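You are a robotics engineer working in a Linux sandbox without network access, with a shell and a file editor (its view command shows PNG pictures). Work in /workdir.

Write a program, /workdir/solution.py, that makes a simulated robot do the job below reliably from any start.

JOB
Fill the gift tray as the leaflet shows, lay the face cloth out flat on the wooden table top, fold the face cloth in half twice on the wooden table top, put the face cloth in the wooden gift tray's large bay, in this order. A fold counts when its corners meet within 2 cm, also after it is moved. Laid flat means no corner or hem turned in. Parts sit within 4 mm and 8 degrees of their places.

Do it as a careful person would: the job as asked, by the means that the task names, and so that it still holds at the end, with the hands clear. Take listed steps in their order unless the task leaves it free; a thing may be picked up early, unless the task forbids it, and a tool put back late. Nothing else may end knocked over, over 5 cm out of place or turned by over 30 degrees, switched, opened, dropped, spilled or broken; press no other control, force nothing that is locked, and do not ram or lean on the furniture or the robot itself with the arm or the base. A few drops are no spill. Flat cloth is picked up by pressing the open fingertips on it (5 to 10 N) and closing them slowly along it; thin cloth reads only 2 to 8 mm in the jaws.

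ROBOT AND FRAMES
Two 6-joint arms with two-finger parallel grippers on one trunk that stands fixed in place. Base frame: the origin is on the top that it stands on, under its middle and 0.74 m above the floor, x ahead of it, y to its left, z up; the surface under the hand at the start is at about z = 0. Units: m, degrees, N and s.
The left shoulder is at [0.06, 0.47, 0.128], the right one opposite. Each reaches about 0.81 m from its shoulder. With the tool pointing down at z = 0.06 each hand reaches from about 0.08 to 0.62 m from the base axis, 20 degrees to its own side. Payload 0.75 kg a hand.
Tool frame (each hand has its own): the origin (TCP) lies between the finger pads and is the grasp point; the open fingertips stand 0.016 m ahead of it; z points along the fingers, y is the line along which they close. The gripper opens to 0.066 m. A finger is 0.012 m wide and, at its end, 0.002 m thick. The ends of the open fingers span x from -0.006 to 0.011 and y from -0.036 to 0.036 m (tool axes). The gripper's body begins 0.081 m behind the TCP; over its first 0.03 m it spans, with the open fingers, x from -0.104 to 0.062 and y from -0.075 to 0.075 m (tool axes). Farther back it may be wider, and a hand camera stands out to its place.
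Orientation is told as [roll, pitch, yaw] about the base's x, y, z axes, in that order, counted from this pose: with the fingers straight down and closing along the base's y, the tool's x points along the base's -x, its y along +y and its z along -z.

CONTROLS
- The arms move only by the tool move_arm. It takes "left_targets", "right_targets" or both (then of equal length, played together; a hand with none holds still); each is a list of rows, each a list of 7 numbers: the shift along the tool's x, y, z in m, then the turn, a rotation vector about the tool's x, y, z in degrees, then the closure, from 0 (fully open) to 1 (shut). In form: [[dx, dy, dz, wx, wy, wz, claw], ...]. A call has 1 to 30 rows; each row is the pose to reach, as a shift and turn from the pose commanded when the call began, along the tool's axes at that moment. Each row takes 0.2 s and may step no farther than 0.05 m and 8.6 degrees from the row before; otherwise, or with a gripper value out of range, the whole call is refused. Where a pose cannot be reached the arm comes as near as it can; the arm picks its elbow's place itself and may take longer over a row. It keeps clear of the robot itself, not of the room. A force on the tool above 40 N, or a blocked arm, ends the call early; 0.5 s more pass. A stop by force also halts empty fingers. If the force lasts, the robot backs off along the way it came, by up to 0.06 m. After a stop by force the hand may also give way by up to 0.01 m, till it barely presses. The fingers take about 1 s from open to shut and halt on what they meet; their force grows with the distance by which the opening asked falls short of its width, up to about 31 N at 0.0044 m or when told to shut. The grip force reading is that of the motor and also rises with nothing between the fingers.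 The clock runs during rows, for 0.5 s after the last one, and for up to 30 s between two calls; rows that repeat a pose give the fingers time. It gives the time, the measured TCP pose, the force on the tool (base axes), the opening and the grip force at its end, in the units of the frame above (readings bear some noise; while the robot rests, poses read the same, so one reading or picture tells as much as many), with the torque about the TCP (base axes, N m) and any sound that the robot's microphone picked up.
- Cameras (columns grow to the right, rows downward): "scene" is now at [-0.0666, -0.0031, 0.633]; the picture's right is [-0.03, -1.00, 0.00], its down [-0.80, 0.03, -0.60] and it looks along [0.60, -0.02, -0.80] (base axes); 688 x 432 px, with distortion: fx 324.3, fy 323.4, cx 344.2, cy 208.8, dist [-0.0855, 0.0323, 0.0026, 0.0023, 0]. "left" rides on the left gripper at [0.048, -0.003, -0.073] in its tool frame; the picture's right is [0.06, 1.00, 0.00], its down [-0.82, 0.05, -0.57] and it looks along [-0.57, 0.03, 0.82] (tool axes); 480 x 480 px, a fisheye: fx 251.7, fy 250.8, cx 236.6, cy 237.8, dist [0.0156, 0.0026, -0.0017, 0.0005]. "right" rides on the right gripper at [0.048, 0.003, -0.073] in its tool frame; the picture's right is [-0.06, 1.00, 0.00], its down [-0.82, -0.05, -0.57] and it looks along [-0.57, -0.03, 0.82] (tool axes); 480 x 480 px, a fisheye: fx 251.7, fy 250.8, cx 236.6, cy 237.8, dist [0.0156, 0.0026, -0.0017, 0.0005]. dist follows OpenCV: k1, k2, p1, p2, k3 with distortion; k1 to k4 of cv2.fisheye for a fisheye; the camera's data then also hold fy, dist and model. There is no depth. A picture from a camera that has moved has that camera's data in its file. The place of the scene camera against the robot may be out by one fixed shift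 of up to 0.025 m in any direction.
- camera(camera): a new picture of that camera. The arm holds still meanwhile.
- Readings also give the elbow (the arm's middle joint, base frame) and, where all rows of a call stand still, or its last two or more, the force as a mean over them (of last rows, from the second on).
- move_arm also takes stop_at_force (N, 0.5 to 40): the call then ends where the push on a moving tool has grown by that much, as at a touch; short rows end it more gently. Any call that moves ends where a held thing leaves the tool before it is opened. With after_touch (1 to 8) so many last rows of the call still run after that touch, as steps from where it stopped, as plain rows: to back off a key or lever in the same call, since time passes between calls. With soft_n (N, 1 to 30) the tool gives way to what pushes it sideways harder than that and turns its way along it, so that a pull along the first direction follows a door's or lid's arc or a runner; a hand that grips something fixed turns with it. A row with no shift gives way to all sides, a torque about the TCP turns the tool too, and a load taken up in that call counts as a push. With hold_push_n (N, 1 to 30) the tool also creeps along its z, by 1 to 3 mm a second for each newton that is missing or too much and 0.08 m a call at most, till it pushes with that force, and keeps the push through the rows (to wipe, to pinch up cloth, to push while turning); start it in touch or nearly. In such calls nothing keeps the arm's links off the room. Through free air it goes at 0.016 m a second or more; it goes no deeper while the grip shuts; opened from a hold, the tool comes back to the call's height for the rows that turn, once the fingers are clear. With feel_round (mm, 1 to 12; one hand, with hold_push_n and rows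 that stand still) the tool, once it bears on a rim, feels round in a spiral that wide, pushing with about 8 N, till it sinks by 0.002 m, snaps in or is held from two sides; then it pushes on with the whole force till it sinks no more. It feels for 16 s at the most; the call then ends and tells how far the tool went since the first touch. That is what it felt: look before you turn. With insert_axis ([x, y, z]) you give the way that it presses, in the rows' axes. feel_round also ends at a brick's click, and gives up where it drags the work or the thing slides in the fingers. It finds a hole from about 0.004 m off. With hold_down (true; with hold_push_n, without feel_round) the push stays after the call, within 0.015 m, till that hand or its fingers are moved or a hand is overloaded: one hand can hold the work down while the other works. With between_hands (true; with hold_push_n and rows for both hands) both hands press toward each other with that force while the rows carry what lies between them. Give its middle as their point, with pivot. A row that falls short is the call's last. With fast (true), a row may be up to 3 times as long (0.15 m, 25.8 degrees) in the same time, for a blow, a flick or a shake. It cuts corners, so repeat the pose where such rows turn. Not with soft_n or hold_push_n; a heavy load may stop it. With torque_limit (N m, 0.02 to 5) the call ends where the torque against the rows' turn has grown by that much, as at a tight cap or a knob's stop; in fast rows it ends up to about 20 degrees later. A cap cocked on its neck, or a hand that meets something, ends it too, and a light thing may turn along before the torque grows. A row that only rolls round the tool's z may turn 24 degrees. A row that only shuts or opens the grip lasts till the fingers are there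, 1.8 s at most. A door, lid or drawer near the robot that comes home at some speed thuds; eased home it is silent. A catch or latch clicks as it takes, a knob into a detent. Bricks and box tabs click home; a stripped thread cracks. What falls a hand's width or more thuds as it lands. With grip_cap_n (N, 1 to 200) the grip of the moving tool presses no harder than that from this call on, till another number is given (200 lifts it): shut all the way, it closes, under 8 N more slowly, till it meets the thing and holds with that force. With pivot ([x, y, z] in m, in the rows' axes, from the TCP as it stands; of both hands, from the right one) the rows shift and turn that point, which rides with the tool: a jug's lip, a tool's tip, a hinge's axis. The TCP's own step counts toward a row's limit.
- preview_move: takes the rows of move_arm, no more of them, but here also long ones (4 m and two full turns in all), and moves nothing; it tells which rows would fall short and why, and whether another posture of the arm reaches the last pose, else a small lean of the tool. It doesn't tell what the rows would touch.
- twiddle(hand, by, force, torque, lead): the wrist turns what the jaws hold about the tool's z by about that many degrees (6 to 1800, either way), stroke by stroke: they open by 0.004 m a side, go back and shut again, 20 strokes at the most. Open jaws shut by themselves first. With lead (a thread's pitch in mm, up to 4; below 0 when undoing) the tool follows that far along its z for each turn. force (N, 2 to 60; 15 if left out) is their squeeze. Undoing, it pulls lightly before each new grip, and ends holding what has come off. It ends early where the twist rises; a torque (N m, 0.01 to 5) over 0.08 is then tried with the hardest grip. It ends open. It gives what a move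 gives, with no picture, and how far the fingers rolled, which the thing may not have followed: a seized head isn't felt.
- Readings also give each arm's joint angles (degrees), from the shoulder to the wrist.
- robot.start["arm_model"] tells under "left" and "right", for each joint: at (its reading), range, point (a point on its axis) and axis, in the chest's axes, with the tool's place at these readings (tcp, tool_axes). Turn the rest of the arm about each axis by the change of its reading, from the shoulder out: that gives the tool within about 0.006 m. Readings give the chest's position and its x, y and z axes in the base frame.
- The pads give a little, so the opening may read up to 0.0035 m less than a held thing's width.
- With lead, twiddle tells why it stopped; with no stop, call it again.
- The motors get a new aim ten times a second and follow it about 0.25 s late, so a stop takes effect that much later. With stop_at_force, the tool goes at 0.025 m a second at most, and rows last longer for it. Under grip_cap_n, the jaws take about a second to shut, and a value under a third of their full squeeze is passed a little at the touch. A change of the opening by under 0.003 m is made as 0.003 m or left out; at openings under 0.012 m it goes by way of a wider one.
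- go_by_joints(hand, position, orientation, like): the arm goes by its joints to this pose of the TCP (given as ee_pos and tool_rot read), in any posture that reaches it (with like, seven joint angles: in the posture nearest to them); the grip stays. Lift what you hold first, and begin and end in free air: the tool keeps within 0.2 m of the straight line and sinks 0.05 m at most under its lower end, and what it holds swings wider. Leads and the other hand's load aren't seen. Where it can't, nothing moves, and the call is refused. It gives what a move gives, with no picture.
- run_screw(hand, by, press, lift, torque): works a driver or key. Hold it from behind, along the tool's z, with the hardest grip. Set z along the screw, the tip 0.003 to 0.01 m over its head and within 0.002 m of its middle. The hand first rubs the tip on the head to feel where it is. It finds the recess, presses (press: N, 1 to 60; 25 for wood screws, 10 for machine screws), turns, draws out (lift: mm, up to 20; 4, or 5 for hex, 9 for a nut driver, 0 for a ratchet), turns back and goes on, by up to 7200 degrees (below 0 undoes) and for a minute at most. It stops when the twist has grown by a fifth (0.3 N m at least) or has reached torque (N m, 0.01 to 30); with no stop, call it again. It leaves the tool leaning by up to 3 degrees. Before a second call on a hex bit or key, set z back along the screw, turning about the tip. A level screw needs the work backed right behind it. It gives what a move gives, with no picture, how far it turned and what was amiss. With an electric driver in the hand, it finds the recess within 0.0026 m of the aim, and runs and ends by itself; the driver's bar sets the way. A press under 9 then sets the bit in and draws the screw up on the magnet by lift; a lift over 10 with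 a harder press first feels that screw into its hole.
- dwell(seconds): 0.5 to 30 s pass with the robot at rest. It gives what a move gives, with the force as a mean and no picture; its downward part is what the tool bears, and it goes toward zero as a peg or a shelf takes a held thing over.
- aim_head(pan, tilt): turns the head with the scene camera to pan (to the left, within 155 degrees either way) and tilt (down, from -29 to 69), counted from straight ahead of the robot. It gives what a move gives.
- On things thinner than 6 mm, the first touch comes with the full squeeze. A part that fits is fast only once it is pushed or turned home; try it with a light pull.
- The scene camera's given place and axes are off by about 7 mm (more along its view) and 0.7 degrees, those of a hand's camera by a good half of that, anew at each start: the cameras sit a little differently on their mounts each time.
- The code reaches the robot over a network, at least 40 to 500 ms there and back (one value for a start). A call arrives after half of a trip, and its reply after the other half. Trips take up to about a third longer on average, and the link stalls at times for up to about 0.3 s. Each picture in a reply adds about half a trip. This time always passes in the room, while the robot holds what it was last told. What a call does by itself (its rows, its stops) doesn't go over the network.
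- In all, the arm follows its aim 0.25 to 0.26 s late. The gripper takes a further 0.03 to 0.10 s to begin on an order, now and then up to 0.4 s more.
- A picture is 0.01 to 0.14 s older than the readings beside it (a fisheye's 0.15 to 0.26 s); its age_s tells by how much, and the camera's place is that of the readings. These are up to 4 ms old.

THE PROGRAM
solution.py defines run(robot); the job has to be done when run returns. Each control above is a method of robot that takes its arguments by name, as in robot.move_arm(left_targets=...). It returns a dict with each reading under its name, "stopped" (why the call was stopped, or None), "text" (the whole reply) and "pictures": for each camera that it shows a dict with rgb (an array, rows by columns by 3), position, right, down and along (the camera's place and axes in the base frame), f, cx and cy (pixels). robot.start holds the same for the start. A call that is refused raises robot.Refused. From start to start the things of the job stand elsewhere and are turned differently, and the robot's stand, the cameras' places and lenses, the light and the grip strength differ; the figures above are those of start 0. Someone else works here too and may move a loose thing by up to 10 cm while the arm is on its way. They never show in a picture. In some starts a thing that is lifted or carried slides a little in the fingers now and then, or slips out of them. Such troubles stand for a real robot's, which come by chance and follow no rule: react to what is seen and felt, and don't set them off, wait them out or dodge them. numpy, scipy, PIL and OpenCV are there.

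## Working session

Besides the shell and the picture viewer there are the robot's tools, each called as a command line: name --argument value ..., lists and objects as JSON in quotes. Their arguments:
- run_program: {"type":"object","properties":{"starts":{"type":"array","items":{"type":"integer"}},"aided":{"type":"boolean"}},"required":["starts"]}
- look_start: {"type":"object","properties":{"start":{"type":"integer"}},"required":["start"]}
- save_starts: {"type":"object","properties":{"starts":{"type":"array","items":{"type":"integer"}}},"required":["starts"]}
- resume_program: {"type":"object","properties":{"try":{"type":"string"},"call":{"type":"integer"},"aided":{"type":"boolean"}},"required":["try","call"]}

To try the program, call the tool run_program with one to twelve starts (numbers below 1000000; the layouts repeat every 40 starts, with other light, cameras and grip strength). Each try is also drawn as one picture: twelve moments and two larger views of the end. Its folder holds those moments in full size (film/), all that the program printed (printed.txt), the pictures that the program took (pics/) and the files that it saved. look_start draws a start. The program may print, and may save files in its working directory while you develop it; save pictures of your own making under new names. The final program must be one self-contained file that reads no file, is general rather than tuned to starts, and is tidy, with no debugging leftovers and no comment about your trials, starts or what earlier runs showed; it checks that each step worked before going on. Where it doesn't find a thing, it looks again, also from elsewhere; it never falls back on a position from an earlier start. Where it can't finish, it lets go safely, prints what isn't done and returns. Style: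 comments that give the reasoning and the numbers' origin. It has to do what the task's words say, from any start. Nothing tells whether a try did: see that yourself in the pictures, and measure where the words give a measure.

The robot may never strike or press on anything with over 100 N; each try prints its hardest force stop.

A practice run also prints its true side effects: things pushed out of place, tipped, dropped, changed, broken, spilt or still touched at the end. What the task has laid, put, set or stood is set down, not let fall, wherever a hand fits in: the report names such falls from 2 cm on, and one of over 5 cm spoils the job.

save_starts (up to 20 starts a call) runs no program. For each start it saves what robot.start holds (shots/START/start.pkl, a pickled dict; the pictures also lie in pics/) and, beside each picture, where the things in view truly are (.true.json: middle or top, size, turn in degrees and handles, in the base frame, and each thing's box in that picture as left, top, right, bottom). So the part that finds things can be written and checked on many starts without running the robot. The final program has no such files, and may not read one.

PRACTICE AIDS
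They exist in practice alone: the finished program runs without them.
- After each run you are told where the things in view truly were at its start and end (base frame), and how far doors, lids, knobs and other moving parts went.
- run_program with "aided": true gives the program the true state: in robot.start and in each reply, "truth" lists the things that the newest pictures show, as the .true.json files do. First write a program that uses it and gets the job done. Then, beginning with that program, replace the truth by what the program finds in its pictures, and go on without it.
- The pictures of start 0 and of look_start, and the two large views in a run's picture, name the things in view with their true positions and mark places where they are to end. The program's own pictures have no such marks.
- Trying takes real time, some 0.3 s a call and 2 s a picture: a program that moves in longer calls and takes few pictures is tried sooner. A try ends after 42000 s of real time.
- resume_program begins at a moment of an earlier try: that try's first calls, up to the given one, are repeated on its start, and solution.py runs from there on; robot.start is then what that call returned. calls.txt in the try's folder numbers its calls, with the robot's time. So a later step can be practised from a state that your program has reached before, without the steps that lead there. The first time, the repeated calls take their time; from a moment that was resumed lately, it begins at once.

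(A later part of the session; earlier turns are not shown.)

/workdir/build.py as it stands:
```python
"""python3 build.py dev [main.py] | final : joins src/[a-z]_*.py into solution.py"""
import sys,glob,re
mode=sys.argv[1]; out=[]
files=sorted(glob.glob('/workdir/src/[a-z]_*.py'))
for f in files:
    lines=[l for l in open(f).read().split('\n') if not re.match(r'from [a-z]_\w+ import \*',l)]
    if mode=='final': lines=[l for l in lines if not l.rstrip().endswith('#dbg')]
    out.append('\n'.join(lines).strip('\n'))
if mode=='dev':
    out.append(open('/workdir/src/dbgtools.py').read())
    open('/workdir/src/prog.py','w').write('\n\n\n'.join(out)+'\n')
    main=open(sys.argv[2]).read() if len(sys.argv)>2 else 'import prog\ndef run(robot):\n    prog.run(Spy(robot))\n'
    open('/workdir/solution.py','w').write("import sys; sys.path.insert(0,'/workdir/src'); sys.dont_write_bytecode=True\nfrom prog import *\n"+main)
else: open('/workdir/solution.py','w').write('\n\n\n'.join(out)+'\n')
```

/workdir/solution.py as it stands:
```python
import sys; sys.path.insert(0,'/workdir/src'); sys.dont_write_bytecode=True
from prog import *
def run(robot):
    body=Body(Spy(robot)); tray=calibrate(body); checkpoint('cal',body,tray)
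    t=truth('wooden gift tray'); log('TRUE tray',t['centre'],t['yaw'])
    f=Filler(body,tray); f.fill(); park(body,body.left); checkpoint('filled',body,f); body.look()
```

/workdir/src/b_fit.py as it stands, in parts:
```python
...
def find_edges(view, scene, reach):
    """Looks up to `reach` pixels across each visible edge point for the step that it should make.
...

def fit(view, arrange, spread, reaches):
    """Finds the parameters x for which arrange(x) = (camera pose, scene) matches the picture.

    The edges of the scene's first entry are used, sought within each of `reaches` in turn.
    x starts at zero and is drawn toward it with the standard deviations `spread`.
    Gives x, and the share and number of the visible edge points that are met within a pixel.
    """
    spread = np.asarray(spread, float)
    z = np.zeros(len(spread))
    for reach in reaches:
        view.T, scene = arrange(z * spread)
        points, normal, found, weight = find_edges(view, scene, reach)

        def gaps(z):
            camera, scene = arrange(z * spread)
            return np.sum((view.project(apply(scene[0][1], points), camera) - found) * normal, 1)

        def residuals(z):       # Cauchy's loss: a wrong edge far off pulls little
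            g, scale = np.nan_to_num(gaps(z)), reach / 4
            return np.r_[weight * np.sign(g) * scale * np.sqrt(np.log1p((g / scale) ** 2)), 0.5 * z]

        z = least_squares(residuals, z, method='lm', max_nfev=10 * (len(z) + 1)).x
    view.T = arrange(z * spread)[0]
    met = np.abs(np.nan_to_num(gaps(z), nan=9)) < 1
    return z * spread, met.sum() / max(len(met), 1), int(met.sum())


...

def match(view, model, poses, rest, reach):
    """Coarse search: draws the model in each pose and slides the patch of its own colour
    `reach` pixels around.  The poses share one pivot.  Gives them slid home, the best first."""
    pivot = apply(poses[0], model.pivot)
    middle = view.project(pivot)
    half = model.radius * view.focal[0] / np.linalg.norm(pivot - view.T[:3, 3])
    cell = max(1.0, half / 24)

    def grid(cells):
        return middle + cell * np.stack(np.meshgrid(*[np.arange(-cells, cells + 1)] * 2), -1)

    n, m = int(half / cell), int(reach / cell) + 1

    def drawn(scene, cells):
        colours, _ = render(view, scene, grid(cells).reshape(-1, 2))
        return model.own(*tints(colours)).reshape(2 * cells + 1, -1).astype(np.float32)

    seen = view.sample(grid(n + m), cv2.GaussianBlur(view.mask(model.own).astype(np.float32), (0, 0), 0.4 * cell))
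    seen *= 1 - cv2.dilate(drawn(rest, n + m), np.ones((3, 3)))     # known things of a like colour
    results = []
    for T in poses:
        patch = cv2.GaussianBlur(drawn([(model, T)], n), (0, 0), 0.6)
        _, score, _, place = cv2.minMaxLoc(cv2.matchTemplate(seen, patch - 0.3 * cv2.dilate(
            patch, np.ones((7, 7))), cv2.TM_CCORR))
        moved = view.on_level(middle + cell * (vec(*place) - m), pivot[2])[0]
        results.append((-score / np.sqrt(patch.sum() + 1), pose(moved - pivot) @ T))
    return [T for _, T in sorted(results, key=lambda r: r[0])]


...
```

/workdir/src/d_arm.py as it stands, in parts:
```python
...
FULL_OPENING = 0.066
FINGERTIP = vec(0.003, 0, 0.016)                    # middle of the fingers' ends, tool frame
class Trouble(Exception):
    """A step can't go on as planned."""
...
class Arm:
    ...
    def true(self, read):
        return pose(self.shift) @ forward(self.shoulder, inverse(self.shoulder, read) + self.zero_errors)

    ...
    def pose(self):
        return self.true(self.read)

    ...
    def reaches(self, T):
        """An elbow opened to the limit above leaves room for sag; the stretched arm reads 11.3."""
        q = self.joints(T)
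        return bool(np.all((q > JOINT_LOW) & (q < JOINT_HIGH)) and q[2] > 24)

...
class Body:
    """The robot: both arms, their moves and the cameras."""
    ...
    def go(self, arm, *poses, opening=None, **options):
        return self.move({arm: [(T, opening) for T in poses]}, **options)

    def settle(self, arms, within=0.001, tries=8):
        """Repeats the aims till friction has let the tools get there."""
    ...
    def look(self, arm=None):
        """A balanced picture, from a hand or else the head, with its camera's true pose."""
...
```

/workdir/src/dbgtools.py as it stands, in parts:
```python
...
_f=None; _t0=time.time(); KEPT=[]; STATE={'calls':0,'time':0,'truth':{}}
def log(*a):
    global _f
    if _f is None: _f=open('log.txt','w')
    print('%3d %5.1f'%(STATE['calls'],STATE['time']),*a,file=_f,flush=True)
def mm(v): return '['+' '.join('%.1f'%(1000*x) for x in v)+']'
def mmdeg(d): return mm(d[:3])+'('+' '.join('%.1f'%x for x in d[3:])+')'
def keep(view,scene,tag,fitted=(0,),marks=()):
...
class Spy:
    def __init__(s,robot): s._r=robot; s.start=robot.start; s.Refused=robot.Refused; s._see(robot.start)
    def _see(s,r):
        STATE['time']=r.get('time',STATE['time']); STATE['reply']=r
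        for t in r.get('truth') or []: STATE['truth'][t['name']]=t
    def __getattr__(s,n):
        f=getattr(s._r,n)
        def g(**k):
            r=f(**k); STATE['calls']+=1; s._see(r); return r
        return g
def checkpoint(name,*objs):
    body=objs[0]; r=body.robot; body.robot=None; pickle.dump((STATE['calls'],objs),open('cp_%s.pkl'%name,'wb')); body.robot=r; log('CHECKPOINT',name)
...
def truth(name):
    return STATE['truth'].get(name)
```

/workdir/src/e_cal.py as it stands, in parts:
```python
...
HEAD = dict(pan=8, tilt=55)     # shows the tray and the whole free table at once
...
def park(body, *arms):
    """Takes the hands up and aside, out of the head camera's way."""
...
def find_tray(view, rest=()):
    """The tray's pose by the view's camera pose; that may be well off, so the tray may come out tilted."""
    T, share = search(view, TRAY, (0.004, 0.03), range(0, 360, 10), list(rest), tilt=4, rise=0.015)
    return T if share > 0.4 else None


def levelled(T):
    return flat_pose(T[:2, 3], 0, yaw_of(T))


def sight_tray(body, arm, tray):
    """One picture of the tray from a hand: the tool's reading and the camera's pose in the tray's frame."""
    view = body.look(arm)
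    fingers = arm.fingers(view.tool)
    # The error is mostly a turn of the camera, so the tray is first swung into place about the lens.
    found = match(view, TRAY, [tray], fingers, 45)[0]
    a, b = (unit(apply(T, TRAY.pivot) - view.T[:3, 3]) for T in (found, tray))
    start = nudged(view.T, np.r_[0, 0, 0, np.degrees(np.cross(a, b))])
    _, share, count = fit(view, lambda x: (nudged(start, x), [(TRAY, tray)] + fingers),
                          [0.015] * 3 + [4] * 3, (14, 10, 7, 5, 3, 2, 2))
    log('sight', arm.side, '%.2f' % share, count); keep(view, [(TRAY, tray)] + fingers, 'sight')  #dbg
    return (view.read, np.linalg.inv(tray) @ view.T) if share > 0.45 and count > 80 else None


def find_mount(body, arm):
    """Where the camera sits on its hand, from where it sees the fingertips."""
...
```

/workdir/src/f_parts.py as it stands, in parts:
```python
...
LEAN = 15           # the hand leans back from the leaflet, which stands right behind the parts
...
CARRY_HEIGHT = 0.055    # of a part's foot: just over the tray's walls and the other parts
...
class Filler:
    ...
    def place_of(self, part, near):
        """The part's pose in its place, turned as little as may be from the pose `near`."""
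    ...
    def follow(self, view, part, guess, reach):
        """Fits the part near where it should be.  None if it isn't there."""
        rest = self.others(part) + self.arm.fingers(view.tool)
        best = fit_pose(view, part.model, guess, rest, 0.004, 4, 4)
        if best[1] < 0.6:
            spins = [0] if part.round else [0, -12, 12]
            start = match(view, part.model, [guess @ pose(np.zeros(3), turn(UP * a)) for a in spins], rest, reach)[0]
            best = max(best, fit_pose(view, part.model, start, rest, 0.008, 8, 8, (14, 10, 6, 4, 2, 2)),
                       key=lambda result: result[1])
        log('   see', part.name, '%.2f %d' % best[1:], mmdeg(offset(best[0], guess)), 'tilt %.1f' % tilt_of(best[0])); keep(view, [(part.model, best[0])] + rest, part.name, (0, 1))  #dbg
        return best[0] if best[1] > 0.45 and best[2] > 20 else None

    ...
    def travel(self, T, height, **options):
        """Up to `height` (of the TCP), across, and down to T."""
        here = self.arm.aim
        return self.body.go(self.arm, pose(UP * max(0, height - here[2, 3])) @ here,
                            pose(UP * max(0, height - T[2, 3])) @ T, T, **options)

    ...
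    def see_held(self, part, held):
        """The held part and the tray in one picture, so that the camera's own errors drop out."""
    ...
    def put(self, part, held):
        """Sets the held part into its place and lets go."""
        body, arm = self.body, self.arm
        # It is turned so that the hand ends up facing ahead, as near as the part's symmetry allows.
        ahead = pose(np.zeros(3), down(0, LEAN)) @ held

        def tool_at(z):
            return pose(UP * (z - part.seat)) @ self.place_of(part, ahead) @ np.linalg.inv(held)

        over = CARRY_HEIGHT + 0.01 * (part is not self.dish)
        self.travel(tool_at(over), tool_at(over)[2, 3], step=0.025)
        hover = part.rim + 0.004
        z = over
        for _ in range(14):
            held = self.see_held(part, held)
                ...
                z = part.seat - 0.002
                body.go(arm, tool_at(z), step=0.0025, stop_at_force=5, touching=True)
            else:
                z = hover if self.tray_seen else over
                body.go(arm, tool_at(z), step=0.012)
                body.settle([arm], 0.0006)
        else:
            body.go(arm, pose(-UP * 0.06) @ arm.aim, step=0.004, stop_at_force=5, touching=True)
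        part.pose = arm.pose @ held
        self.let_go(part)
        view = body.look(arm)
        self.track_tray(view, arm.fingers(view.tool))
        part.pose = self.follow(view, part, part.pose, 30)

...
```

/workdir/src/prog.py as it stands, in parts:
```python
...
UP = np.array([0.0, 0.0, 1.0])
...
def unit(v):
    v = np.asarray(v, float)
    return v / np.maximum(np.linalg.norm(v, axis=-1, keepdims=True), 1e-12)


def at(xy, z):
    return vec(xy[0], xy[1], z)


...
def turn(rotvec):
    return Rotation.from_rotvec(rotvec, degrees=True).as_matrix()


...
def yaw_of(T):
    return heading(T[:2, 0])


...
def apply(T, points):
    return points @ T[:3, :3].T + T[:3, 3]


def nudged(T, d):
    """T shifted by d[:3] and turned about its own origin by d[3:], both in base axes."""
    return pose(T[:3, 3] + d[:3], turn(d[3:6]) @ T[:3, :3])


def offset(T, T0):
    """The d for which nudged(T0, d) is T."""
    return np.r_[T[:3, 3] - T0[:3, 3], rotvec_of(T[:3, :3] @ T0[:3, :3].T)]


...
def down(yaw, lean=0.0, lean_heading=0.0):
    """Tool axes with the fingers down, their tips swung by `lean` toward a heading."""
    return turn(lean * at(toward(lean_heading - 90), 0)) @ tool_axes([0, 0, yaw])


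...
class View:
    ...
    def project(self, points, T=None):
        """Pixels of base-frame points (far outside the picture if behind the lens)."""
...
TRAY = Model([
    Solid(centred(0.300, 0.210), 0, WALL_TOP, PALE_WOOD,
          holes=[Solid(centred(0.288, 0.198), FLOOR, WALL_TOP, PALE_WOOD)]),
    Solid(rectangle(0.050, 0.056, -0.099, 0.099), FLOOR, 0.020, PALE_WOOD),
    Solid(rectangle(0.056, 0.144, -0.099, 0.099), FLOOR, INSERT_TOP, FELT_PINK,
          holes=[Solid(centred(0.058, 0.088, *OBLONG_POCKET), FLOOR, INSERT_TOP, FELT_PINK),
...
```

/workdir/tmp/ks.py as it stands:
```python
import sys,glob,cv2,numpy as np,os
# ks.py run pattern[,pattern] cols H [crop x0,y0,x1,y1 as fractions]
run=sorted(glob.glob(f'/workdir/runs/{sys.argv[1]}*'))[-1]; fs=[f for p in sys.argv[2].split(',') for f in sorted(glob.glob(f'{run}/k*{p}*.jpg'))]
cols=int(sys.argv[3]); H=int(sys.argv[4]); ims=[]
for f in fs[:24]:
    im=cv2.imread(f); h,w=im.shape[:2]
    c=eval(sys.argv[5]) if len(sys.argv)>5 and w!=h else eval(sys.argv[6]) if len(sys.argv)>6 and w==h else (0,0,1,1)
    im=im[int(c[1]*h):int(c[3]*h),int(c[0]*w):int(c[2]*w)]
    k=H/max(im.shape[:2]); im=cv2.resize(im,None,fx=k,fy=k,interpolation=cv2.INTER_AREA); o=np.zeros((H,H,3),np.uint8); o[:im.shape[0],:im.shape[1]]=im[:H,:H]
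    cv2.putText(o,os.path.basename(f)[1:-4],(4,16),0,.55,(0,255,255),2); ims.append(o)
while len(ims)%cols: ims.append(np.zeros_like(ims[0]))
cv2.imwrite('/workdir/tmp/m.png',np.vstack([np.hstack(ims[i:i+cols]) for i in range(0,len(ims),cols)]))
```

```bash
cd /workdir && python3 - <<'EOF'
import re
p='src/b_fit.py'; s=open(p).read()
a=s.index('def fit(view, arrange'); b=s.index('def match(')
s=s[:a]+'''def fit(views, arrange, spread, reaches, start=0.0):
    """Finds the parameters x for which arrange(x), a (camera pose, scene) for each view, matches the pictures.

    The edges of each scene's first entry are used, sought within each of `reaches` in turn.
    x is drawn toward zero with the standard deviations `spread`.  Gives x, and for each
    view the share and number of the visible edge points that are met within a pixel.
    """
    spread = np.asarray(spread, float)
    z = start / spread
    for reach in reaches:
        edges = []
        for view, (view.T, scene) in zip(views, arrange(z * spread)):
            edges.append(find_edges(view, scene, reach))
        # Neighbouring points err alike, so no picture counts for more than 150 of them.
        weight = np.concatenate([w * np.sqrt(150 / max(len(w), 150)) for _, _, _, w in edges])

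        def gaps(z):
            return [np.sum((view.project(apply(scene[0][1], points), camera) - found) * normal, 1)
                    for view, (camera, scene), (points, normal, found, _) in zip(views, arrange(z * spread), edges)]

        def residuals(z):       # Cauchy's loss: a wrong edge far off pulls little
            g, scale = np.nan_to_num(np.concatenate(gaps(z))), reach / 4
            return np.r_[weight * np.sign(g) * scale * np.sqrt(np.log1p((g / scale) ** 2)), 0.5 * z]

        z = least_squares(residuals, z, method='lm', max_nfev=10 * (len(z) + 1)).x
    for view, (camera, _) in zip(views, arrange(z * spread)):
        view.T = camera
    met = [np.abs(np.nan_to_num(g, nan=9)) < 1 for g in gaps(z)]
    return z * spread, [(m.sum() / max(len(m), 1), int(m.sum())) for m in met]


def fit_pose(view, model, T, rest, shift, tilt, spin, reaches=(8, 5, 3, 2)):
    """The model's pose near T, with the share and number of its edge points that are met.

    shift (m), tilt and spin (degrees) say how far off T may be; `rest` is the rest of the scene.
    """
    camera, pivot, back = view.T, pose(model.pivot), pose(-model.pivot)

    def placed(x):
        return nudged(T @ pivot, x) @ back

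    x, [met] = fit([view], lambda x: [(camera, [(model, placed(x))] + rest)],
                   [*np.broadcast_to(shift, 3), tilt, tilt, spin], reaches)
    return (placed(x), *met)


'''+s[b:]
s=s.replace('''        for view, (view.T, scene) in zip(views, arrange(z * spread)):
            edges.append''','''        for view, (camera, scene) in zip(views, arrange(z * spread)):
            view.T = camera
            edges.append''')
open(p,'w').write(s)

p='src/e_cal.py'; s=open(p).read()
a=s.index('def sight_tray(')
s=s[:a]+'''def find_mount(arm, view):
    """Where the camera sits on its hand, from where it sees the fingertips."""
    fingers = arm.fingers(view.tool)

    def mount(x):
        return pose(x) @ arm.told_mount

    x, [(share, _)] = fit([view], lambda x: [(view.tool @ mount(x), fingers)], [0.005] * 3, (30, 20, 12, 6, 3, 2))
    log('mount', arm.side, mm(x), '%.2f' % share); keep(view, fingers, 'mount')  #dbg
    if share > 0.6:
        arm.mount = mount(x)
    view.T = view.tool @ arm.mount
    return share > 0.6


def solve_errors(body, tray, head, shots):
    """Fits the tray's pose, the head camera's and the arms' errors to the head's view and the hands' shots.

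    Gives the tray's pose, or None if the pictures don't agree, as when it was moved between them.
    """
    mounts = {arm: arm.mount for arm in body.arms}
    views = [head] + [view for _, view in shots]
    fingers = [arm.fingers(np.eye(4)) for arm, _ in shots]
    # Tray: shift, turn.  Head: shift, turn.  Each arm: joint zeros, a shift, the camera's turn
    # about the fingertips and its remaining shift.
    spread = np.r_[0.03, 0.03, 2, [0.015] * 3, [0.7] * 3,
                   np.tile([1, 0.5, 0.5, 2.5, 2, 2] + [0.003] * 3 + [0.4] * 3 + [0.0004] * 3, 2)]

    def arrange(x):
        placed = (TRAY, nudged(tray, np.r_[x[:2], 0, 0, 0, x[2]]))
        for arm, e in zip(body.arms, x[9:].reshape(2, -1)):
            arm.zero_errors, arm.shift = e[:6], e[6:9]
            arm.mount = nudged(pose(FINGERTIP), np.r_[e[12:], e[9:12]]) @ pose(-FINGERTIP) @ mounts[arm]
        tools = [arm.true(view.read) for arm, view in shots]
        return [(nudged(head.told, x[3:9]), [placed])] + [
            (tool @ arm.mount, [placed] + [(model, tool) for model, _ in own])
            for tool, (arm, _), own in zip(tools, shots, fingers)]

    # First bring the pink insert to where each picture shows it (to 3 pixels), then fit the edges.
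    seen = [view.project(apply(match(view, TRAY, [tray], scene[1:], 45)[0], TRAY.pivot))
            for view, scene in zip(views, [[None]] + [[None] + arm.fingers(view.tool) for arm, view in shots])]

    def coarse(z):
        gaps = [view.project(apply(scene[0][1], TRAY.pivot), camera) - pixel
                for view, (camera, scene), pixel in zip(views, arrange(z * spread), seen)]
        return np.r_[np.ravel(gaps) / 3, z]

    start = least_squares(coarse, np.zeros(len(spread)), loss='soft_l1', max_nfev=15).x * spread
    x, met = fit(views, arrange, spread, (10, 6, 4, 2, 2), start)
    (body.scene_pose, [(_, tray)]), *_ = arrange(x)
    for arm in body.arms:
        arm.aim = arm.pose
        log('cal', arm.side, arm.zero_errors.round(1), mm(arm.shift), mmdeg(offset(arm.mount, arm.told_mount)))  #dbg
    log('met', ' '.join('%.2f/%d' % m for m in met), 'tray', mm(tray[:2, 3]), '%.1f' % yaw_of(tray), 'head', mmdeg(x[3:9]))  #dbg
    for i, (view, (_, scene)) in enumerate(zip(views, arrange(x))): keep(view, scene, 'cal%d' % i)  #dbg
    return tray if min(share for share, count in met) > 0.45 else None


def calibrate(body):
    """Finds the true poses of hands and cameras.  Gives the tray's pose."""
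    left, right = body.arms
    park(body, left, right)
    for pan in (HEAD['pan'], HEAD['pan'], 35, -25):
        body.robot.aim_head(pan=pan, tilt=HEAD['tilt'])
        body.scene_pose = None
        tray = find_tray(body.look())
        if tray is None:
            continue
        tray = levelled(tray)
        x, y = apply(tray, TRAY.pivot / 2)[:2]
        # Views from several sides tell the joints' errors apart; the last ones are from where the cloth is folded.
        stations = {left: [((x - 0.02, y, 0.20), down(0)), ((x, y + 0.06, 0.17), down(-70)),
                           ((x - 0.03, y - 0.03, 0.15), down(0, 15)), ((x, y - 0.12, 0.17), down(60)),
                           ((0.26, 0.10, 0.16), down(70))],
                    right: [((0.36, -0.08, 0.24), down(95, 15, 95)), ((0.27, 0.04, 0.19), down(85, 10, 85)),
                            ((0.18, -0.04, 0.25), down(70, 10, 70))]}
        shots, mounted = [], set()
        for arm in body.arms:
            for T in [pose(p, R) for p, R in stations[arm] if arm.reaches(pose(p, R))]:
                body.go(arm, T, opening=FULL_OPENING)
                shots.append((arm, body.look(arm)))
                if arm not in mounted and find_mount(*shots[-1]):
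                    mounted.add(arm)
            park(body, arm)
        body.robot.aim_head(**HEAD)
        tray = solve_errors(body, tray, body.look(), shots) if len(mounted) == 2 else None
        if tray is not None:
            return tray
    raise Trouble('the gift tray was not found')
'''
open(p,'w').write(s)

p='src/dbgtools.py'; s=open(p).read()
s=s.replace('''    def __init__(s,robot): s._r=robot; s.start=robot.start; s.Refused=robot.Refused; s._see(robot.start)''',
'''    def __init__(s,robot):
        s._r=robot; s.start=robot.start; s.Refused=robot.Refused; s._see(robot.start)
        s._f=None if isinstance(robot,Replay) else open('rec.pkl','wb'); s._rec('start',{},robot.start)
    def _rec(s,n,k,r):
        if s._f: pickle.dump((n,k,dict(r)),s._f); s._f.flush()''')
s=s.replace("STATE['calls']+=1; s._see(r); return r","STATE['calls']+=1; s._see(r); s._rec(n,k,r); return r")
s+='''def records(run):
    import glob
    f=open(sorted(glob.glob('/workdir/runs/%s*/rec.pkl'%run))[-1],'rb'); out=[]
    while True:
        try: out.append(pickle.load(f))
        except EOFError: return out
class Replay:
    Refused=KeyError
    def __init__(s,run,skip=0): s.r=records(run); s.i=skip; s.start=s.r[skip][2]
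    def __getattr__(s,n):
        def g(**k):
            s.i+=1; m,_,r=s.r[s.i]; assert m==n,(s.i,m,n); return r
        return g
'''
open(p,'w').write(s)
EOF
cat > tmp/main_cal.py <<'EOF'
def run(robot):
    body=Body(Spy(robot)); tray=calibrate(body); checkpoint('cal',body,tray)
    t=truth('wooden gift tray'); log('TRUE tray',t['centre'],t['yaw'])
EOF
python3 build.py dev tmp/main_parts.py; python3 -c "
import pickle;d=pickle.load(open('shots/0/start.pkl','rb'));print(d.keys())
import json;print(json.load(open('shots/0/pics/000_scene.true.json'))['things'][0])" 2>&1 | cut -c1-600; ls shots/0 shots/0/*
```

```text
dict_keys(['stopped', 'text', 'time', 'left_ee_pos', 'left_tool_rot', 'left_force', 'left_wrist_torque', 'left_grip_width', 'left_finger_force', 'left_joint angles', 'left_elbow', 'right_ee_pos', 'right_tool_rot', 'right_force', 'right_wrist_torque', 'right_grip_width', 'right_finger_force', 'right_joint angles', 'right_elbow', 'chest position', 'chest axes', 'head pan, tilt', 'pictures', 'arm_model'])
{'name': 'wooden gift tray', 'centre': [0.31, 0.455, 0.018], 'size': [0.3, 0.21, 0.036], 'yaw': -90.0, 'tilt': 0, 'foot_top_z': [0.0, 0.036], 'box': [46, 194, 214, 288]}
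shots/0/start.pkl

shots/0:
pics
start.pkl

shots/0/pics:
000_left.json
000_left.png
000_left.true.json
000_right.json
000_right.png
000_right.true.json
000_scene.json
000_scene.png
000_scene.true.json
```

```bash
cd /workdir && python3 - <<'EOF'
p='src/e_cal.py'; s=open(p).read()
s=s.replace('''    seen = [view.project(apply(match(view, TRAY, [tray], scene[1:], 45)[0], TRAY.pivot))
            for view, scene in zip(views, [[None]] + [[None] + arm.fingers(view.tool) for arm, view in shots])]
''','''    seen = [view.project(apply(match(view, TRAY, [tray], [], 45)[0], TRAY.pivot)) for view in views]
''')
s=s.replace('''    (body.scene_pose, [(_, tray)]), *_ = arrange(x)
''','''    for i, (view, (_, scene)) in enumerate(zip(views, arrange(x))): keep(view, scene, 'cal%d' % i)  #dbg
    agreed = min(share for share, _ in met) > 0.45
    body.scene_pose, [(_, tray)] = arrange(x * agreed)[0]
''')
s=s.replace('''    for i, (view, (_, scene)) in enumerate(zip(views, arrange(x))): keep(view, scene, 'cal%d' % i)  #dbg
    return tray if min(share for share, count in met) > 0.45 else None''','''    return tray if agreed else None''')
open(p,'w').write(s)
EOF
python3 build.py dev tmp/main_parts.py
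```

```text
(no output)
```

run_program --starts '[0,3]' --aided true

```text
start 0: the program ran to its end; ended at 215 s after 189 calls; force stops 0; side effects: none; picture: runs/024_start0/film.png
truly, at the start (base frame, m): wooden gift tray middle [0.31, 0.455, 0.018], turned -90.0 degrees; slatted soap dish middle [0.486, 0.535, 0.024], turned -90.0 degrees; blossom bath soap middle [0.486, 0.445, 0.021], turned -90.0 degrees; hand balm tin middle [0.479, 0.377, 0.025], turned -112.0 degrees; face cloth middle [0.468, -0.38, 0.007], its own corners [[0.454, -0.43, 0.008], [0.617, -0.527, 0.024], [0.384, -0.352, 0.008], [0.354, -0.215, 0.003]], 63% lying open; wooden table top top [0.346, 0.12, 0.0], turned -90.0 degrees; wooden gift tray's large bay top [0.31, 0.502, 0.006], turned -90.0 degrees; gift board middle [0.486, 0.45, 0.004], turned -90.0 degrees; bath gift leaflet middle [0.636, 0.55, 0.133], turned -90.0 degrees; microwave door middle [0.346, -0.804, 0.311], turned to 0.0 degrees (shut 0.0, open 100.0)
truly, at the end (base frame, m): wooden gift tray middle [0.31, 0.455, 0.018], turned -90.0 degrees; slatted soap dish middle [0.346, 0.355, 0.022], turned -90.0 degrees; blossom bath soap middle [0.346, 0.356, 0.045], turned -90.0 degrees; hand balm tin middle [0.253, 0.356, 0.023], turned -129.0 degrees; face cloth middle [0.468, -0.38, 0.007], its own corners [[0.454, -0.43, 0.008], [0.617, -0.527, 0.024], [0.384, -0.352, 0.008], [0.354, -0.215, 0.003]], 63% lying open; wooden table top top [0.346, 0.12, 0.0], turned -90.0 degrees; wooden gift tray's large bay top [0.31, 0.502, 0.006], turned -90.0 degrees; microwave door middle [0.346, -0.804, 0.311], turned to 0.0 degrees (shut 0.0, open 100.0); gift board middle [0.486,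 0.45, 0.004], turned -90.0 degrees
truly, parts that move: microwave door turns from 0 (shut) to 100 (open) degrees: 0 at the start, 0 to 0 on the way, 0 at the end

start 3: the program ran to its end; ended at 263 s after 241 calls; force stops 0; side effects: none; picture: runs/024_start3/film.png
truly, at the start (base frame, m): wooden gift tray middle [0.316, 0.44, 0.018], turned -90.0 degrees; slatted soap dish middle [0.485, 0.568, 0.024], turned -19.0 degrees; blossom bath soap middle [0.486, 0.445, 0.021], turned -90.0 degrees; hand balm tin middle [0.486, 0.36, 0.025], turned -90.0 degrees; face cloth middle [0.404, -0.328, 0.007], its own corners [[0.391, -0.378, 0.008], [0.556, -0.472, 0.024], [0.319, -0.301, 0.008], [0.287, -0.164, 0.003]], 62% lying open; wooden table top top [0.346, 0.12, 0.0], turned -90.0 degrees; wooden gift tray's large bay top [0.316, 0.487, 0.006], turned -90.0 degrees; gift board middle [0.486, 0.45, 0.004], turned -90.0 degrees
truly, at the end (base frame, m): wooden gift tray middle [0.316, 0.442, 0.018], turned -90.0 degrees; slatted soap dish middle [0.352, 0.342, 0.022], turned -90.0 degrees; blossom bath soap middle [0.352, 0.341, 0.045], turned -90.0 degrees; hand balm tin middle [0.259, 0.343, 0.023], turned -80.0 degrees; face cloth middle [0.404, -0.328, 0.007], its own corners [[0.391, -0.378, 0.008], [0.556, -0.472, 0.024], [0.319, -0.301, 0.008], [0.287, -0.164, 0.003]], 62% lying open; wooden table top top [0.346, 0.12, 0.0], turned -90.0 degrees; wooden gift tray's large bay top [0.317, 0.489, 0.006], turned -90.0 degrees; microwave door middle [0.346, -0.804, 0.311], turned to 0.0 degrees (shut 0.0, open 100.0); gift board middle [0.486, 0.45, 0.004], turned -90.0 degrees
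truly, parts that move: microwave door turns from 0 (shut) to 100 (open) degrees: 0 at the start, 0 to 0 on the way, 0 at the end
```

```bash
cd /workdir; grep -v "aim" runs/024_start0/log.txt | cut -c1-150 | head -120
```

```text
  6   7.9 mount left [-3.9 -2.0 4.8] 0.86
 22  32.6 mount right [-1.1 4.1 0.6] 0.93
 31  43.2 cal left [ 1.1 -0.3 -0.3 -3.2  0.2  1.2] [-0.3 2.1 -2.4] [-3.8 -1.8 5.3](-0.1 -0.2 0.0)
 31  43.2 cal right [-0.7  0.  -0.3  2.1  0.3  0.3] [0.8 -2.4 2.2] [-0.8 4.1 0.7](-0.0 -0.1 0.0)
 31  43.2 met 0.73/664 0.81/680 0.84/648 0.79/461 0.81/643 0.75/618 0.69/482 0.74/590 0.76/513 tray [310.2 455.0] -90.1 head [-9.3 9.1 -2.4](-0.4 0.5 
 31  43.2 CHECKPOINT cal
 31  43.2 TRUE tray [0.31, 0.455, 0.018] -90.0
 33  48.9 find soap dish 0.66 [491.0 539.4 0.8]
 33  48.9 find soap 0.94 [494.0 451.8 -0.4]
 33  48.9 find tin 0.74 [483.6 385.1 3.8]
 36  53.9    see soap dish 0.73 178 [-4.2 -3.8 9.1](1.2 -0.6 -0.3) tilt 0.3
 47  63.7    see soap dish 0.78 197 [-0.1 0.3 -0.4](-0.0 0.0 -0.0) tilt 0.3
 52  72.1    see soap dish 0.57 146 [0.5 0.2 -0.3](-0.2 -0.5 -0.1) tilt 0.8
 52  72.1    tray 0.70 115 [0.3 0.1 -0.2](-0.2 -0.7 0.1)
 52  72.1 put soap dish [0.8 1.4 49.1](0.4 -0.1 -0.5)
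 60  79.9    see soap dish 0.59 151 [-0.1 -0.1 0.1](-0.1 0.1 -0.0) tilt 0.7
 60  79.9    tray 0.68 93 [0.4 0.2 0.1](0.2 0.4 -0.2)
 60  79.9 put soap dish [-0.1 0.2 14.7](-0.1 -0.5 0.1)
 63  84.1    see soap dish 0.60 154 [-0.3 0.1 0.2](0.1 0.5 0.0) tilt 0.2
 63  84.1    tray 0.76 138 [0.1 -0.0 0.0](0.1 0.0 0.1)
 63  84.1 put soap dish [0.9 -0.3 -0.3](0.1 0.1 0.0)
 67  88.6    tray 0.83 257 [-0.3 -0.1 0.2](-0.0 0.0 -0.0)
 67  88.6    see soap dish 0.62 154 [-0.4 0.3 0.7](0.2 0.5 0.1) tilt 0.6
 67  88.6 RESULT soap dish [0.5 -0.1 0.4](0.3 0.7 0.1)
 70  92.2    see soap 0.98 103 [-6.7 -6.4 9.4](-1.3 -0.9 -0.2) tilt 0.5
 76  97.3    see soap 0.80 96 [0.6 0.3 -0.2](1.1 -0.4 -0.0) tilt 1.5
 81 105.7    see soap 0.74 90 [0.4 0.1 -0.2](-0.6 0.3 0.1) tilt 0.3
 81 105.7    tray 0.70 158 [-0.0 -0.2 -0.1](-0.3 -0.5 0.1)
 81 105.7 put soap [0.1 1.2 32.8](0.0 0.9 -0.1)
 88 111.9    see soap 0.76 92 [0.1 -0.1 -0.0](-0.2 0.1 -0.0) tilt 1.0
 88 111.9    tray 0.67 121 [0.5 0.1 -0.3](-0.0 0.3 -0.4)
 88 111.9 put soap [0.7 -0.1 11.3](-0.4 -0.3 0.5)
 91 115.3    see soap 0.81 86 [-1.0 0.1 0.0](0.2 2.9 0.3) tilt 2.9
 91 115.3    tray 0.61 107 [-1.5 -0.0 0.8](0.5 -0.3 0.2)
 91 115.3 put soap [-1.9 1.7 3.9](-0.3 3.6 0.4)
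101 123.9    see soap 0.79 96 [-0.0 0.1 -0.1](0.1 -0.1 0.1) tilt 0.9
101 123.9    tray 0.66 124 [1.6 0.1 -0.8](-0.4 0.2 -0.0)
101 123.9 put soap [-2.2 0.1 11.2](0.6 -0.3 0.0)
107 129.1    see soap 0.80 95 [0.0 -0.0 0.0](-0.1 0.1 -0.0) tilt 0.6
107 129.1    tray 0.61 113 [-0.2 -0.1 0.1](-0.0 0.1 -0.1)
107 129.1 put soap [-0.1 0.5 11.0](-0.0 -0.2 0.3)
110 132.4    see soap 0.78 76 [-0.6 0.1 0.0](0.4 1.9 0.2) tilt 1.8
110 132.4    tray 0.64 116 [-0.3 0.2 0.2](0.1 -0.1 0.1)
110 132.4 put soap [-1.2 0.0 4.7](0.2 2.3 -0.2)
121 141.9    see soap 0.76 92 [-0.1 -0.0 -0.0](-0.0 -0.2 -0.0) tilt 0.7
121 141.9    tray 0.59 111 [0.3 -0.3 -0.1](-0.3 -0.3 0.0)
121 141.9 put soap [0.0 0.1 10.0](0.0 0.2 0.1)
124 145.6    see soap 0.76 78 [-0.4 0.0 0.1](0.0 1.1 0.1) tilt 0.2
124 145.6    tray 0.60 110 [0.1 0.3 0.0](0.2 0.2 -0.0)
124 145.6 put soap [0.7 0.9 -0.1](0.0 0.5 0.1)
128 149.9    tray 0.77 279 [-1.1 -0.0 0.4](0.1 0.2 0.1)
128 149.9    see soap 0.82 75 [0.3 -0.2 -0.2](-0.2 -1.1 -0.1) tilt 1.0
128 149.9 RESULT soap [1.0 0.6 -0.3](-0.2 -0.6 0.1)
131 153.5    see tin 0.89 124 [-3.8 -7.7 5.5](-5.9 -1.8 -12.9) tilt 0.4
136 157.7    see tin 0.77 79 [0.4 -0.2 -0.3](-0.3 -0.2 0.5) tilt 0.1
141 166.2    see tin 0.58 66 [-0.5 0.1 0.3](-0.4 0.3 3.0) tilt 0.1
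141 166.2    tray 0.70 293 [0.6 0.1 -0.4](0.1 0.4 -0.0)
141 166.2 put tin [-2.7 5.0 55.4](-0.0 -0.1 -0.0)
151 175.7    see tin 0.54 59 [1.6 0.1 -0.9](-0.6 -1.0 2.4) tilt 1.1
151 175.7    tray 0.67 246 [0.1 -0.3 0.1](0.1 -0.0 -0.0)
151 175.7 put tin [2.0 0.2 12.8](-0.6 -1.0 -0.0)
162 185.9    see tin 0.52 55 [-0.3 0.6 0.4](1.3 -0.2 2.8) tilt 1.6
162 185.9    tray 0.66 240 [0.1 0.0 0.0](0.0 0.1 0.0)
162 185.9 put tin [-0.8 1.3 14.3](1.4 -0.4 -0.0)
173 196.0    see tin 0.54 58 [0.1 -0.6 -0.3](-1.1 0.3 6.3) tilt 1.2
173 196.0    tray 0.64 224 [0.2 -0.0 0.0](-0.0 0.0 -0.0)
173 196.0 put tin [1.7 -0.0 14.4](-1.2 -0.1 -0.0)
180 202.3    see tin 0.55 59 [0.3 -0.1 -0.2](-0.1 -0.2 0.7) tilt 0.1
180 202.3    tray 0.60 185 [-0.1 -0.1 -0.1](-0.0 -0.0 -0.1)
180 202.3 put tin [0.6 0.1 13.5](-0.0 -0.2 -0.0)
183 206.7    see tin 0.60 60 [0.3 0.3 0.5](0.0 -1.2 0.1) tilt 1.1
183 206.7    tray 0.58 167 [0.2 -0.0 0.0](-0.0 -0.1 0.0)
183 206.7 put tin [0.6 0.7 -0.7](0.2 -1.0 0.0)
187 211.2    tray 0.71 298 [-0.3 -0.1 -0.1](0.1 0.1 -0.0)
187 211.2    see tin 0.78 106 [-0.7 -0.3 0.1](-0.1 0.2 -0.2) tilt 0.8
187 211.2 RESULT tin [-0.1 0.5 -0.6](0.1 -0.8 -0.0)
188 214.5 CHECKPOINT filled
```

```bash
cd /workdir && grep -E "put|RESULT|met|stop|force" runs/024_start3/log.txt | cut -c1-170
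```

```text
 31  42.9 met 0.74/669 0.86/598 0.84/677 0.85/567 0.83/629 0.75/594 0.69/501 0.77/622 0.76/517 tray [318.6 439.6] -89.9 head [15.1 1.6 3.2](0.1 -0.1 -0.1)
 52  72.3 put soap dish [4.1 0.5 49.4](0.7 0.0 -0.1)
 59  78.7 put soap dish [-0.1 -0.3 14.6](-0.4 -0.1 0.2)
 60  81.9    l 7 aim [353.7 339.5 45.6] err [0.4 -0.8 2.5](-0.3 -0.3 -0.0) w 0.0552 stopped in row 7 (left hand): the force on the tool changed by as much as was asked; t
 62  83.0 put soap dish [-0.3 -0.3 0.2](-0.1 0.1 -0.0)
 66  87.3 RESULT soap dish [-0.2 -0.2 0.5](-0.0 0.7 0.1)
 81 104.5 put soap [-1.4 1.4 29.4](0.9 0.8 0.1)
 92 113.9 put soap [0.7 -0.3 11.6](-0.3 0.3 0.4)
 93 116.5    l 6 aim [353.3 339.0 69.3] err [1.6 -1.2 1.9](0.1 -0.3 -0.0) w 0.0425 stopped in row 6 (left hand): the force on the tool changed by as much as was asked; th
 95 117.6 put soap [1.2 -1.2 0.5](-0.1 0.1 0.0)
 99 121.8 RESULT soap [0.6 -0.9 0.6](0.1 0.1 -0.1)
109 135.3    l 14 aim [407.1 354.1 103.5] err [146.4 14.6 -2.7](0.3 0.2 -7.5) w 0.0182 stopped in row 7 (left hand): the held thing left the tool; the commanded pose is n
109 135.3 RESULT tin None
130 159.8 put tin [0.4 0.4 59.9](0.1 -1.4 0.0)
138 167.1 put tin [1.6 0.0 12.3](0.8 -0.4 0.0)
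145 173.1 put tin [-2.4 -0.6 15.4](-1.0 1.5 0.0)
154 180.9 put tin [-0.4 0.5 13.8](0.0 0.2 -0.0)
155 183.0    l 7 aim [261.0 340.3 53.8] err [-0.9 0.2 8.7](0.3 0.2 -0.9) w 0.0458 stopped in row 4 (left hand): the force on the tool changed by as much as was asked; the
157 184.1 put tin [1.9 0.8 5.5](-0.0 -3.2 -0.0)
168 194.1 put tin [0.5 -1.1 13.9](-0.4 -0.5 -0.0)
178 203.1 put tin [-0.4 0.6 14.5](0.3 0.4 -0.0)
179 205.7    l 7 aim [261.5 341.3 53.3] err [-0.2 1.1 7.1](0.3 0.7 1.0) w 0.0458 stopped in row 5 (left hand): the force on the tool changed by as much as was asked; the 
181 206.8 put tin [-0.2 0.6 5.6](1.1 -3.1 0.0)
189 213.5 put tin [-0.5 0.1 14.8](0.2 0.3 -0.0)
190 215.7    l 7 aim [262.9 342.6 53.0] err [-1.0 0.7 7.8](0.5 0.4 0.2) w 0.0458 stopped in row 5 (left hand): the force on the tool changed by as much as was asked; the 
192 216.8 put tin [0.5 1.2 5.5](0.5 -4.8 0.0)
203 226.4 put tin [1.0 0.1 13.9](0.2 -0.0 0.0)
214 235.6 put tin [-0.4 0.3 13.5](0.1 -0.0 -0.0)
215 237.9    l 7 aim [265.0 342.2 51.8] err [-0.6 0.5 6.5](0.3 0.3 0.5) w 0.0458 stopped in row 6 (left hand): the force on the tool changed by as much as was asked; the 
217 239.0 put tin [-0.1 1.0 4.2](0.5 -0.2 0.0)
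228 248.2 put tin [0.0 -1.2 14.9](-0.3 0.1 0.0)
235 255.8    l 15 aim [264.7 343.0 45.2] err [-0.6 1.4 43.7](0.1 0.1 -0.0) w 0.0458 stopped in row 6 (left hand): the force on the tool changed by as much as was asked; t
239 259.8 RESULT tin [-0.5 1.2 0.2](0.5 -0.1 0.0)
```

```bash
cd /workdir && python3 tmp/ks.py 024_start3 138_tin,154_tin,157_tin,178_tin,181_tin,239_tin 3 500 "(0,0,1,1)" "(.25,.3,.75,.8)"; sed -n '/^10[0-9]/p' runs/024_start3/log.txt | cut -c1-150;  sed -n '/^1[12][0-9]/p' runs/024_start3/log.txt | cut -c1-130
```

```text
100 124.1    l 6 aim [492.0 363.2 108.2] err [-0.0 2.7 -0.0](-0.3 0.1 -0.2) w 0.0586 
102 125.3    see tin 0.97 147 [-1.8 -7.3 4.1](-5.4 -3.7 -9.3) tilt 0.3
103 126.7    l 2 aim [487.5 359.4 71.5] err [2.9 -1.3 -0.0](-0.1 0.4 0.2) w 0.0586 
104 127.5    l 1 aim [487.5 359.4 71.5] err [-0.0 0.5 -0.6](0.1 -0.2 -0.1) w 0.0586 
106 128.7    see tin 0.79 82 [0.2 0.4 -0.3](-0.4 -0.4 1.0) tilt 0.3
107 130.9    l 5 aim [487.3 360.1 47.2] err [-0.2 -1.6 3.0](-0.3 -0.4 0.0) w 0.0586 
109 135.3    l 14 aim [407.1 354.1 103.5] err [146.4 14.6 -2.7](0.3 0.2 -7.5) w 0.0182 stopped in row 7 (left hand): the held thing left the tool; the
109 135.3 RESULT tin None
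110 138.0    l 10 aim [200.0 620.0 240.0] err [-3.7 -3.3 -3.5](-0.6 -0.3 0.0) w 0.0000 
111 138.0 find tin 0.77 [465.3 367.0 4.3]
112 141.5    l 12 aim [464.5 363.5 107.4] err [1.7 -3.0 -2.9](0.3 -0.7 -0.5) w 0.0576 
114 142.6    see tin 0.68 101 [-4.9 -8.5 4.3](-6.5 -0.8 -8.7) tilt 1.4
115 144.1    l 2 aim [458.7 360.2 70.7] err [3.9 0.8 0.4](0.2 -0.2 0.1) w 0.0576 
116 144.9    l 1 aim [458.7 360.2 70.7] err [-0.7 -0.1 -4.3](0.1 0.6 -0.1) w 0.0576 
117 145.8    l 1 aim [458.7 360.2 70.7] err [-0.5 0.2 -2.5](0.2 0.2 -0.1) w 0.0576 
118 146.6    l 1 aim [458.7 360.2 70.7] err [-0.8 -1.4 -1.1](-0.2 0.2 -0.2) w 0.0576 
119 147.5    l 1 aim [458.7 360.2 70.7] err [1.0 -0.6 2.1](0.0 0.2 0.2) w 0.0576 
120 148.3    l 1 aim [458.7 360.2 70.7] err [1.6 -0.5 2.3](-0.1 0.1 0.1) w 0.0576 
121 149.2    l 1 aim [458.7 360.2 70.7] err [1.2 -0.2 0.4](-0.1 -0.4 0.0) w 0.0576 
122 150.0    l 1 aim [458.7 360.2 70.7] err [1.0 -0.7 0.5](-0.3 -0.4 0.1) w 0.0576 
123 150.9    l 1 aim [458.7 360.2 70.7] err [0.0 -0.3 0.8](0.1 0.0 0.2) w 0.0576 
125 152.0    see tin 0.92 96 [-0.7 0.9 0.7](1.4 0.3 0.4) tilt 0.2
126 154.2    l 5 aim [458.5 359.6 47.4] err [0.1 -0.6 3.9](-0.5 -0.2 0.1) w 0.0576 
128 158.7    l 12 aim [260.3 339.4 107.0] err [1.5 0.8 -0.3](0.2 -0.6 0.3) w 0.0458 
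```

View /workdir/tmp/m.png

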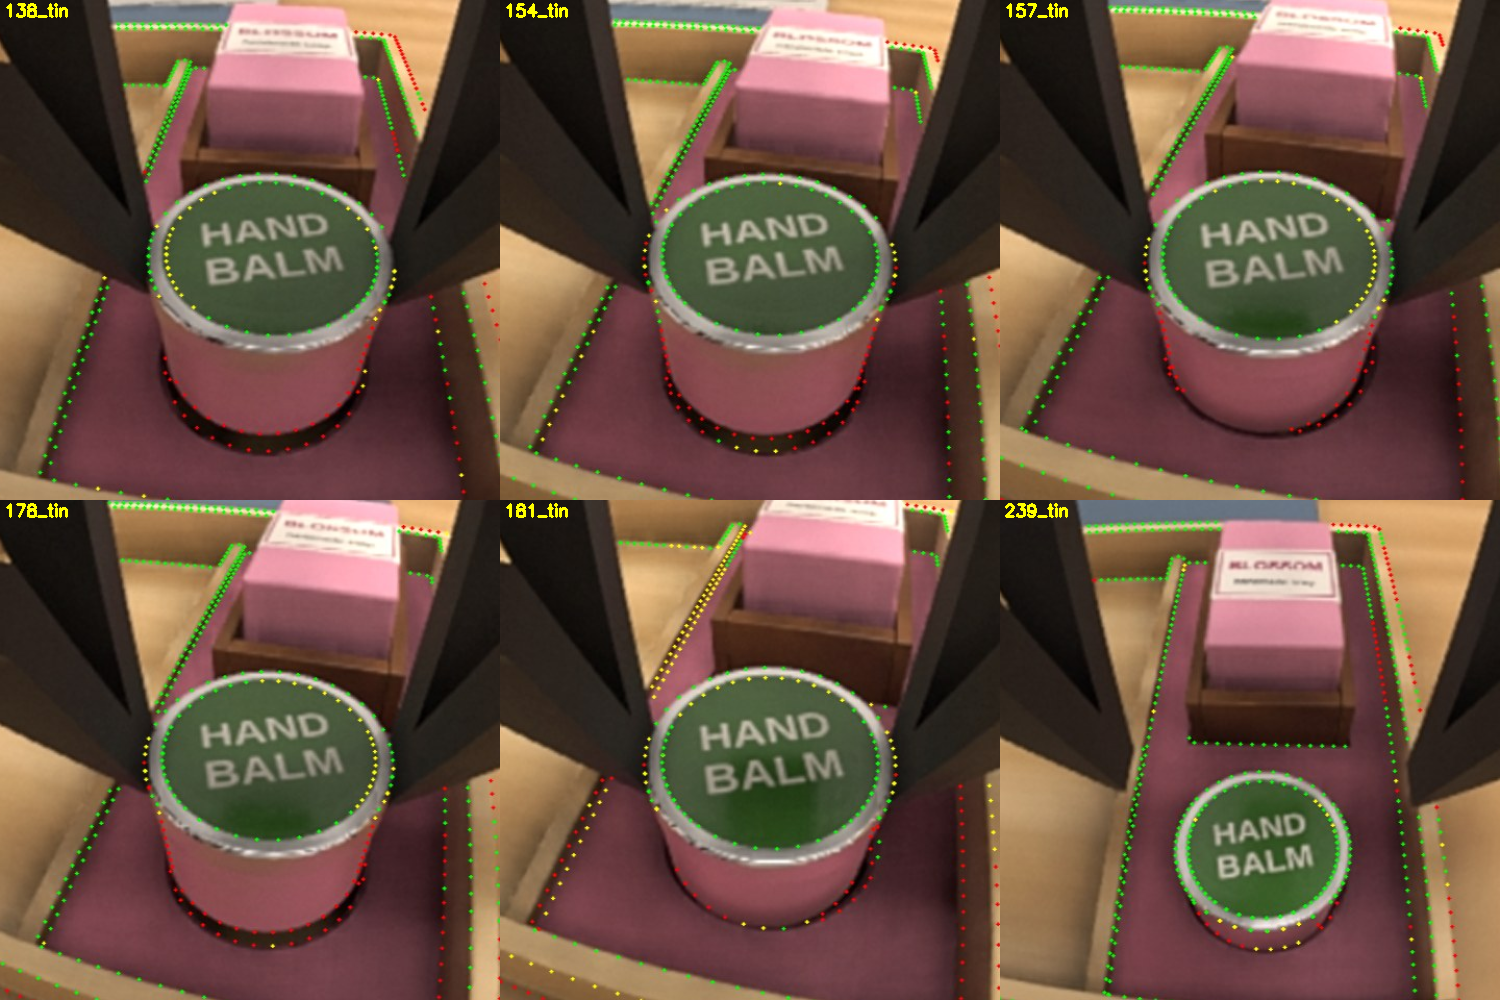

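```bash
cd /workdir && python3 - <<'EOF'
p='src/f_parts.py'; s=open(p).read()
s=s.replace('''        best = fit_pose(view, part.model, guess, rest, 0.004, 4, 4)
''','''        spin = 0.01 if part.round else 4
        best = fit_pose(view, part.model, guess, rest, 0.004, 4, spin)
''').replace("rest, 0.008, 8, 8, (14","rest, 0.008, 8, 2 * spin, (14")
a=s.index('        def tool_at(z):'); b=s.index('        part.pose = arm.pose @ held\n')
s=s[:a]+'''        bias = np.zeros(3)

        def tool_at(z):
            return pose(bias + UP * (z - part.seat)) @ self.place_of(part, ahead) @ np.linalg.inv(held)

        z = over = CARRY_HEIGHT + 0.01 * (part is not self.dish)
        hover, tries = part.rim + 0.003, 0
        self.travel(tool_at(over), tool_at(over)[2, 3], step=0.025)
        for _ in range(16):
            held = self.see_held(part, held)
            if held is None:
                return
            d = offset(arm.pose @ held, self.place_of(part, arm.pose @ held))
            log('put', part.name, mmdeg(d), mm(bias))  #dbg
            if z < hover:
                tries += 1
                highest = apply(arm.pose @ held, part.model.solids[0].low)[:, 2].max() - self.tray[2, 3]
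                if np.linalg.norm(d[:2]) < 0.003 and (d[2] < 0.002 or tries > 1 and highest < part.rim - 0.002):
                    break
                # Caught on the rim, it tips toward the side where there is room.
                tipped = at((arm.pose @ held)[:2, 2] - self.tray[:2, 2], 0)
                bias = 0.6 * bias + 0.001 * unit(tipped / 0.04 - at(d, 0) / 0.002)
            if z == hover and self.tray_seen and np.linalg.norm((d[:3] - bias)[:2]) < 0.001 and np.linalg.norm(d[3:]) < 2:
                z = part.seat - 0.002       # aimed a little low, to make sure of the touch
                body.go(arm, tool_at(z), step=0.0025, stop_at_force=5, touching=True)
            else:
                z = hover if self.tray_seen else over
                body.go(arm, tool_at(z), step=0.012)
                body.settle([arm], 0.0007)
        else:
            body.go(arm, pose(-UP * 0.06) @ arm.aim, step=0.004, stop_at_force=5, touching=True)
'''+s[b:]
s=s.replace("        ahead = pose(np.zeros(3), down(0, LEAN)) @ held\n\n","        ahead = pose(np.zeros(3), down(0, LEAN)) @ held\n")
open(p,'w').write(s)
EOF
python3 build.py dev tmp/main_parts.py
```

```text
(no output)
```

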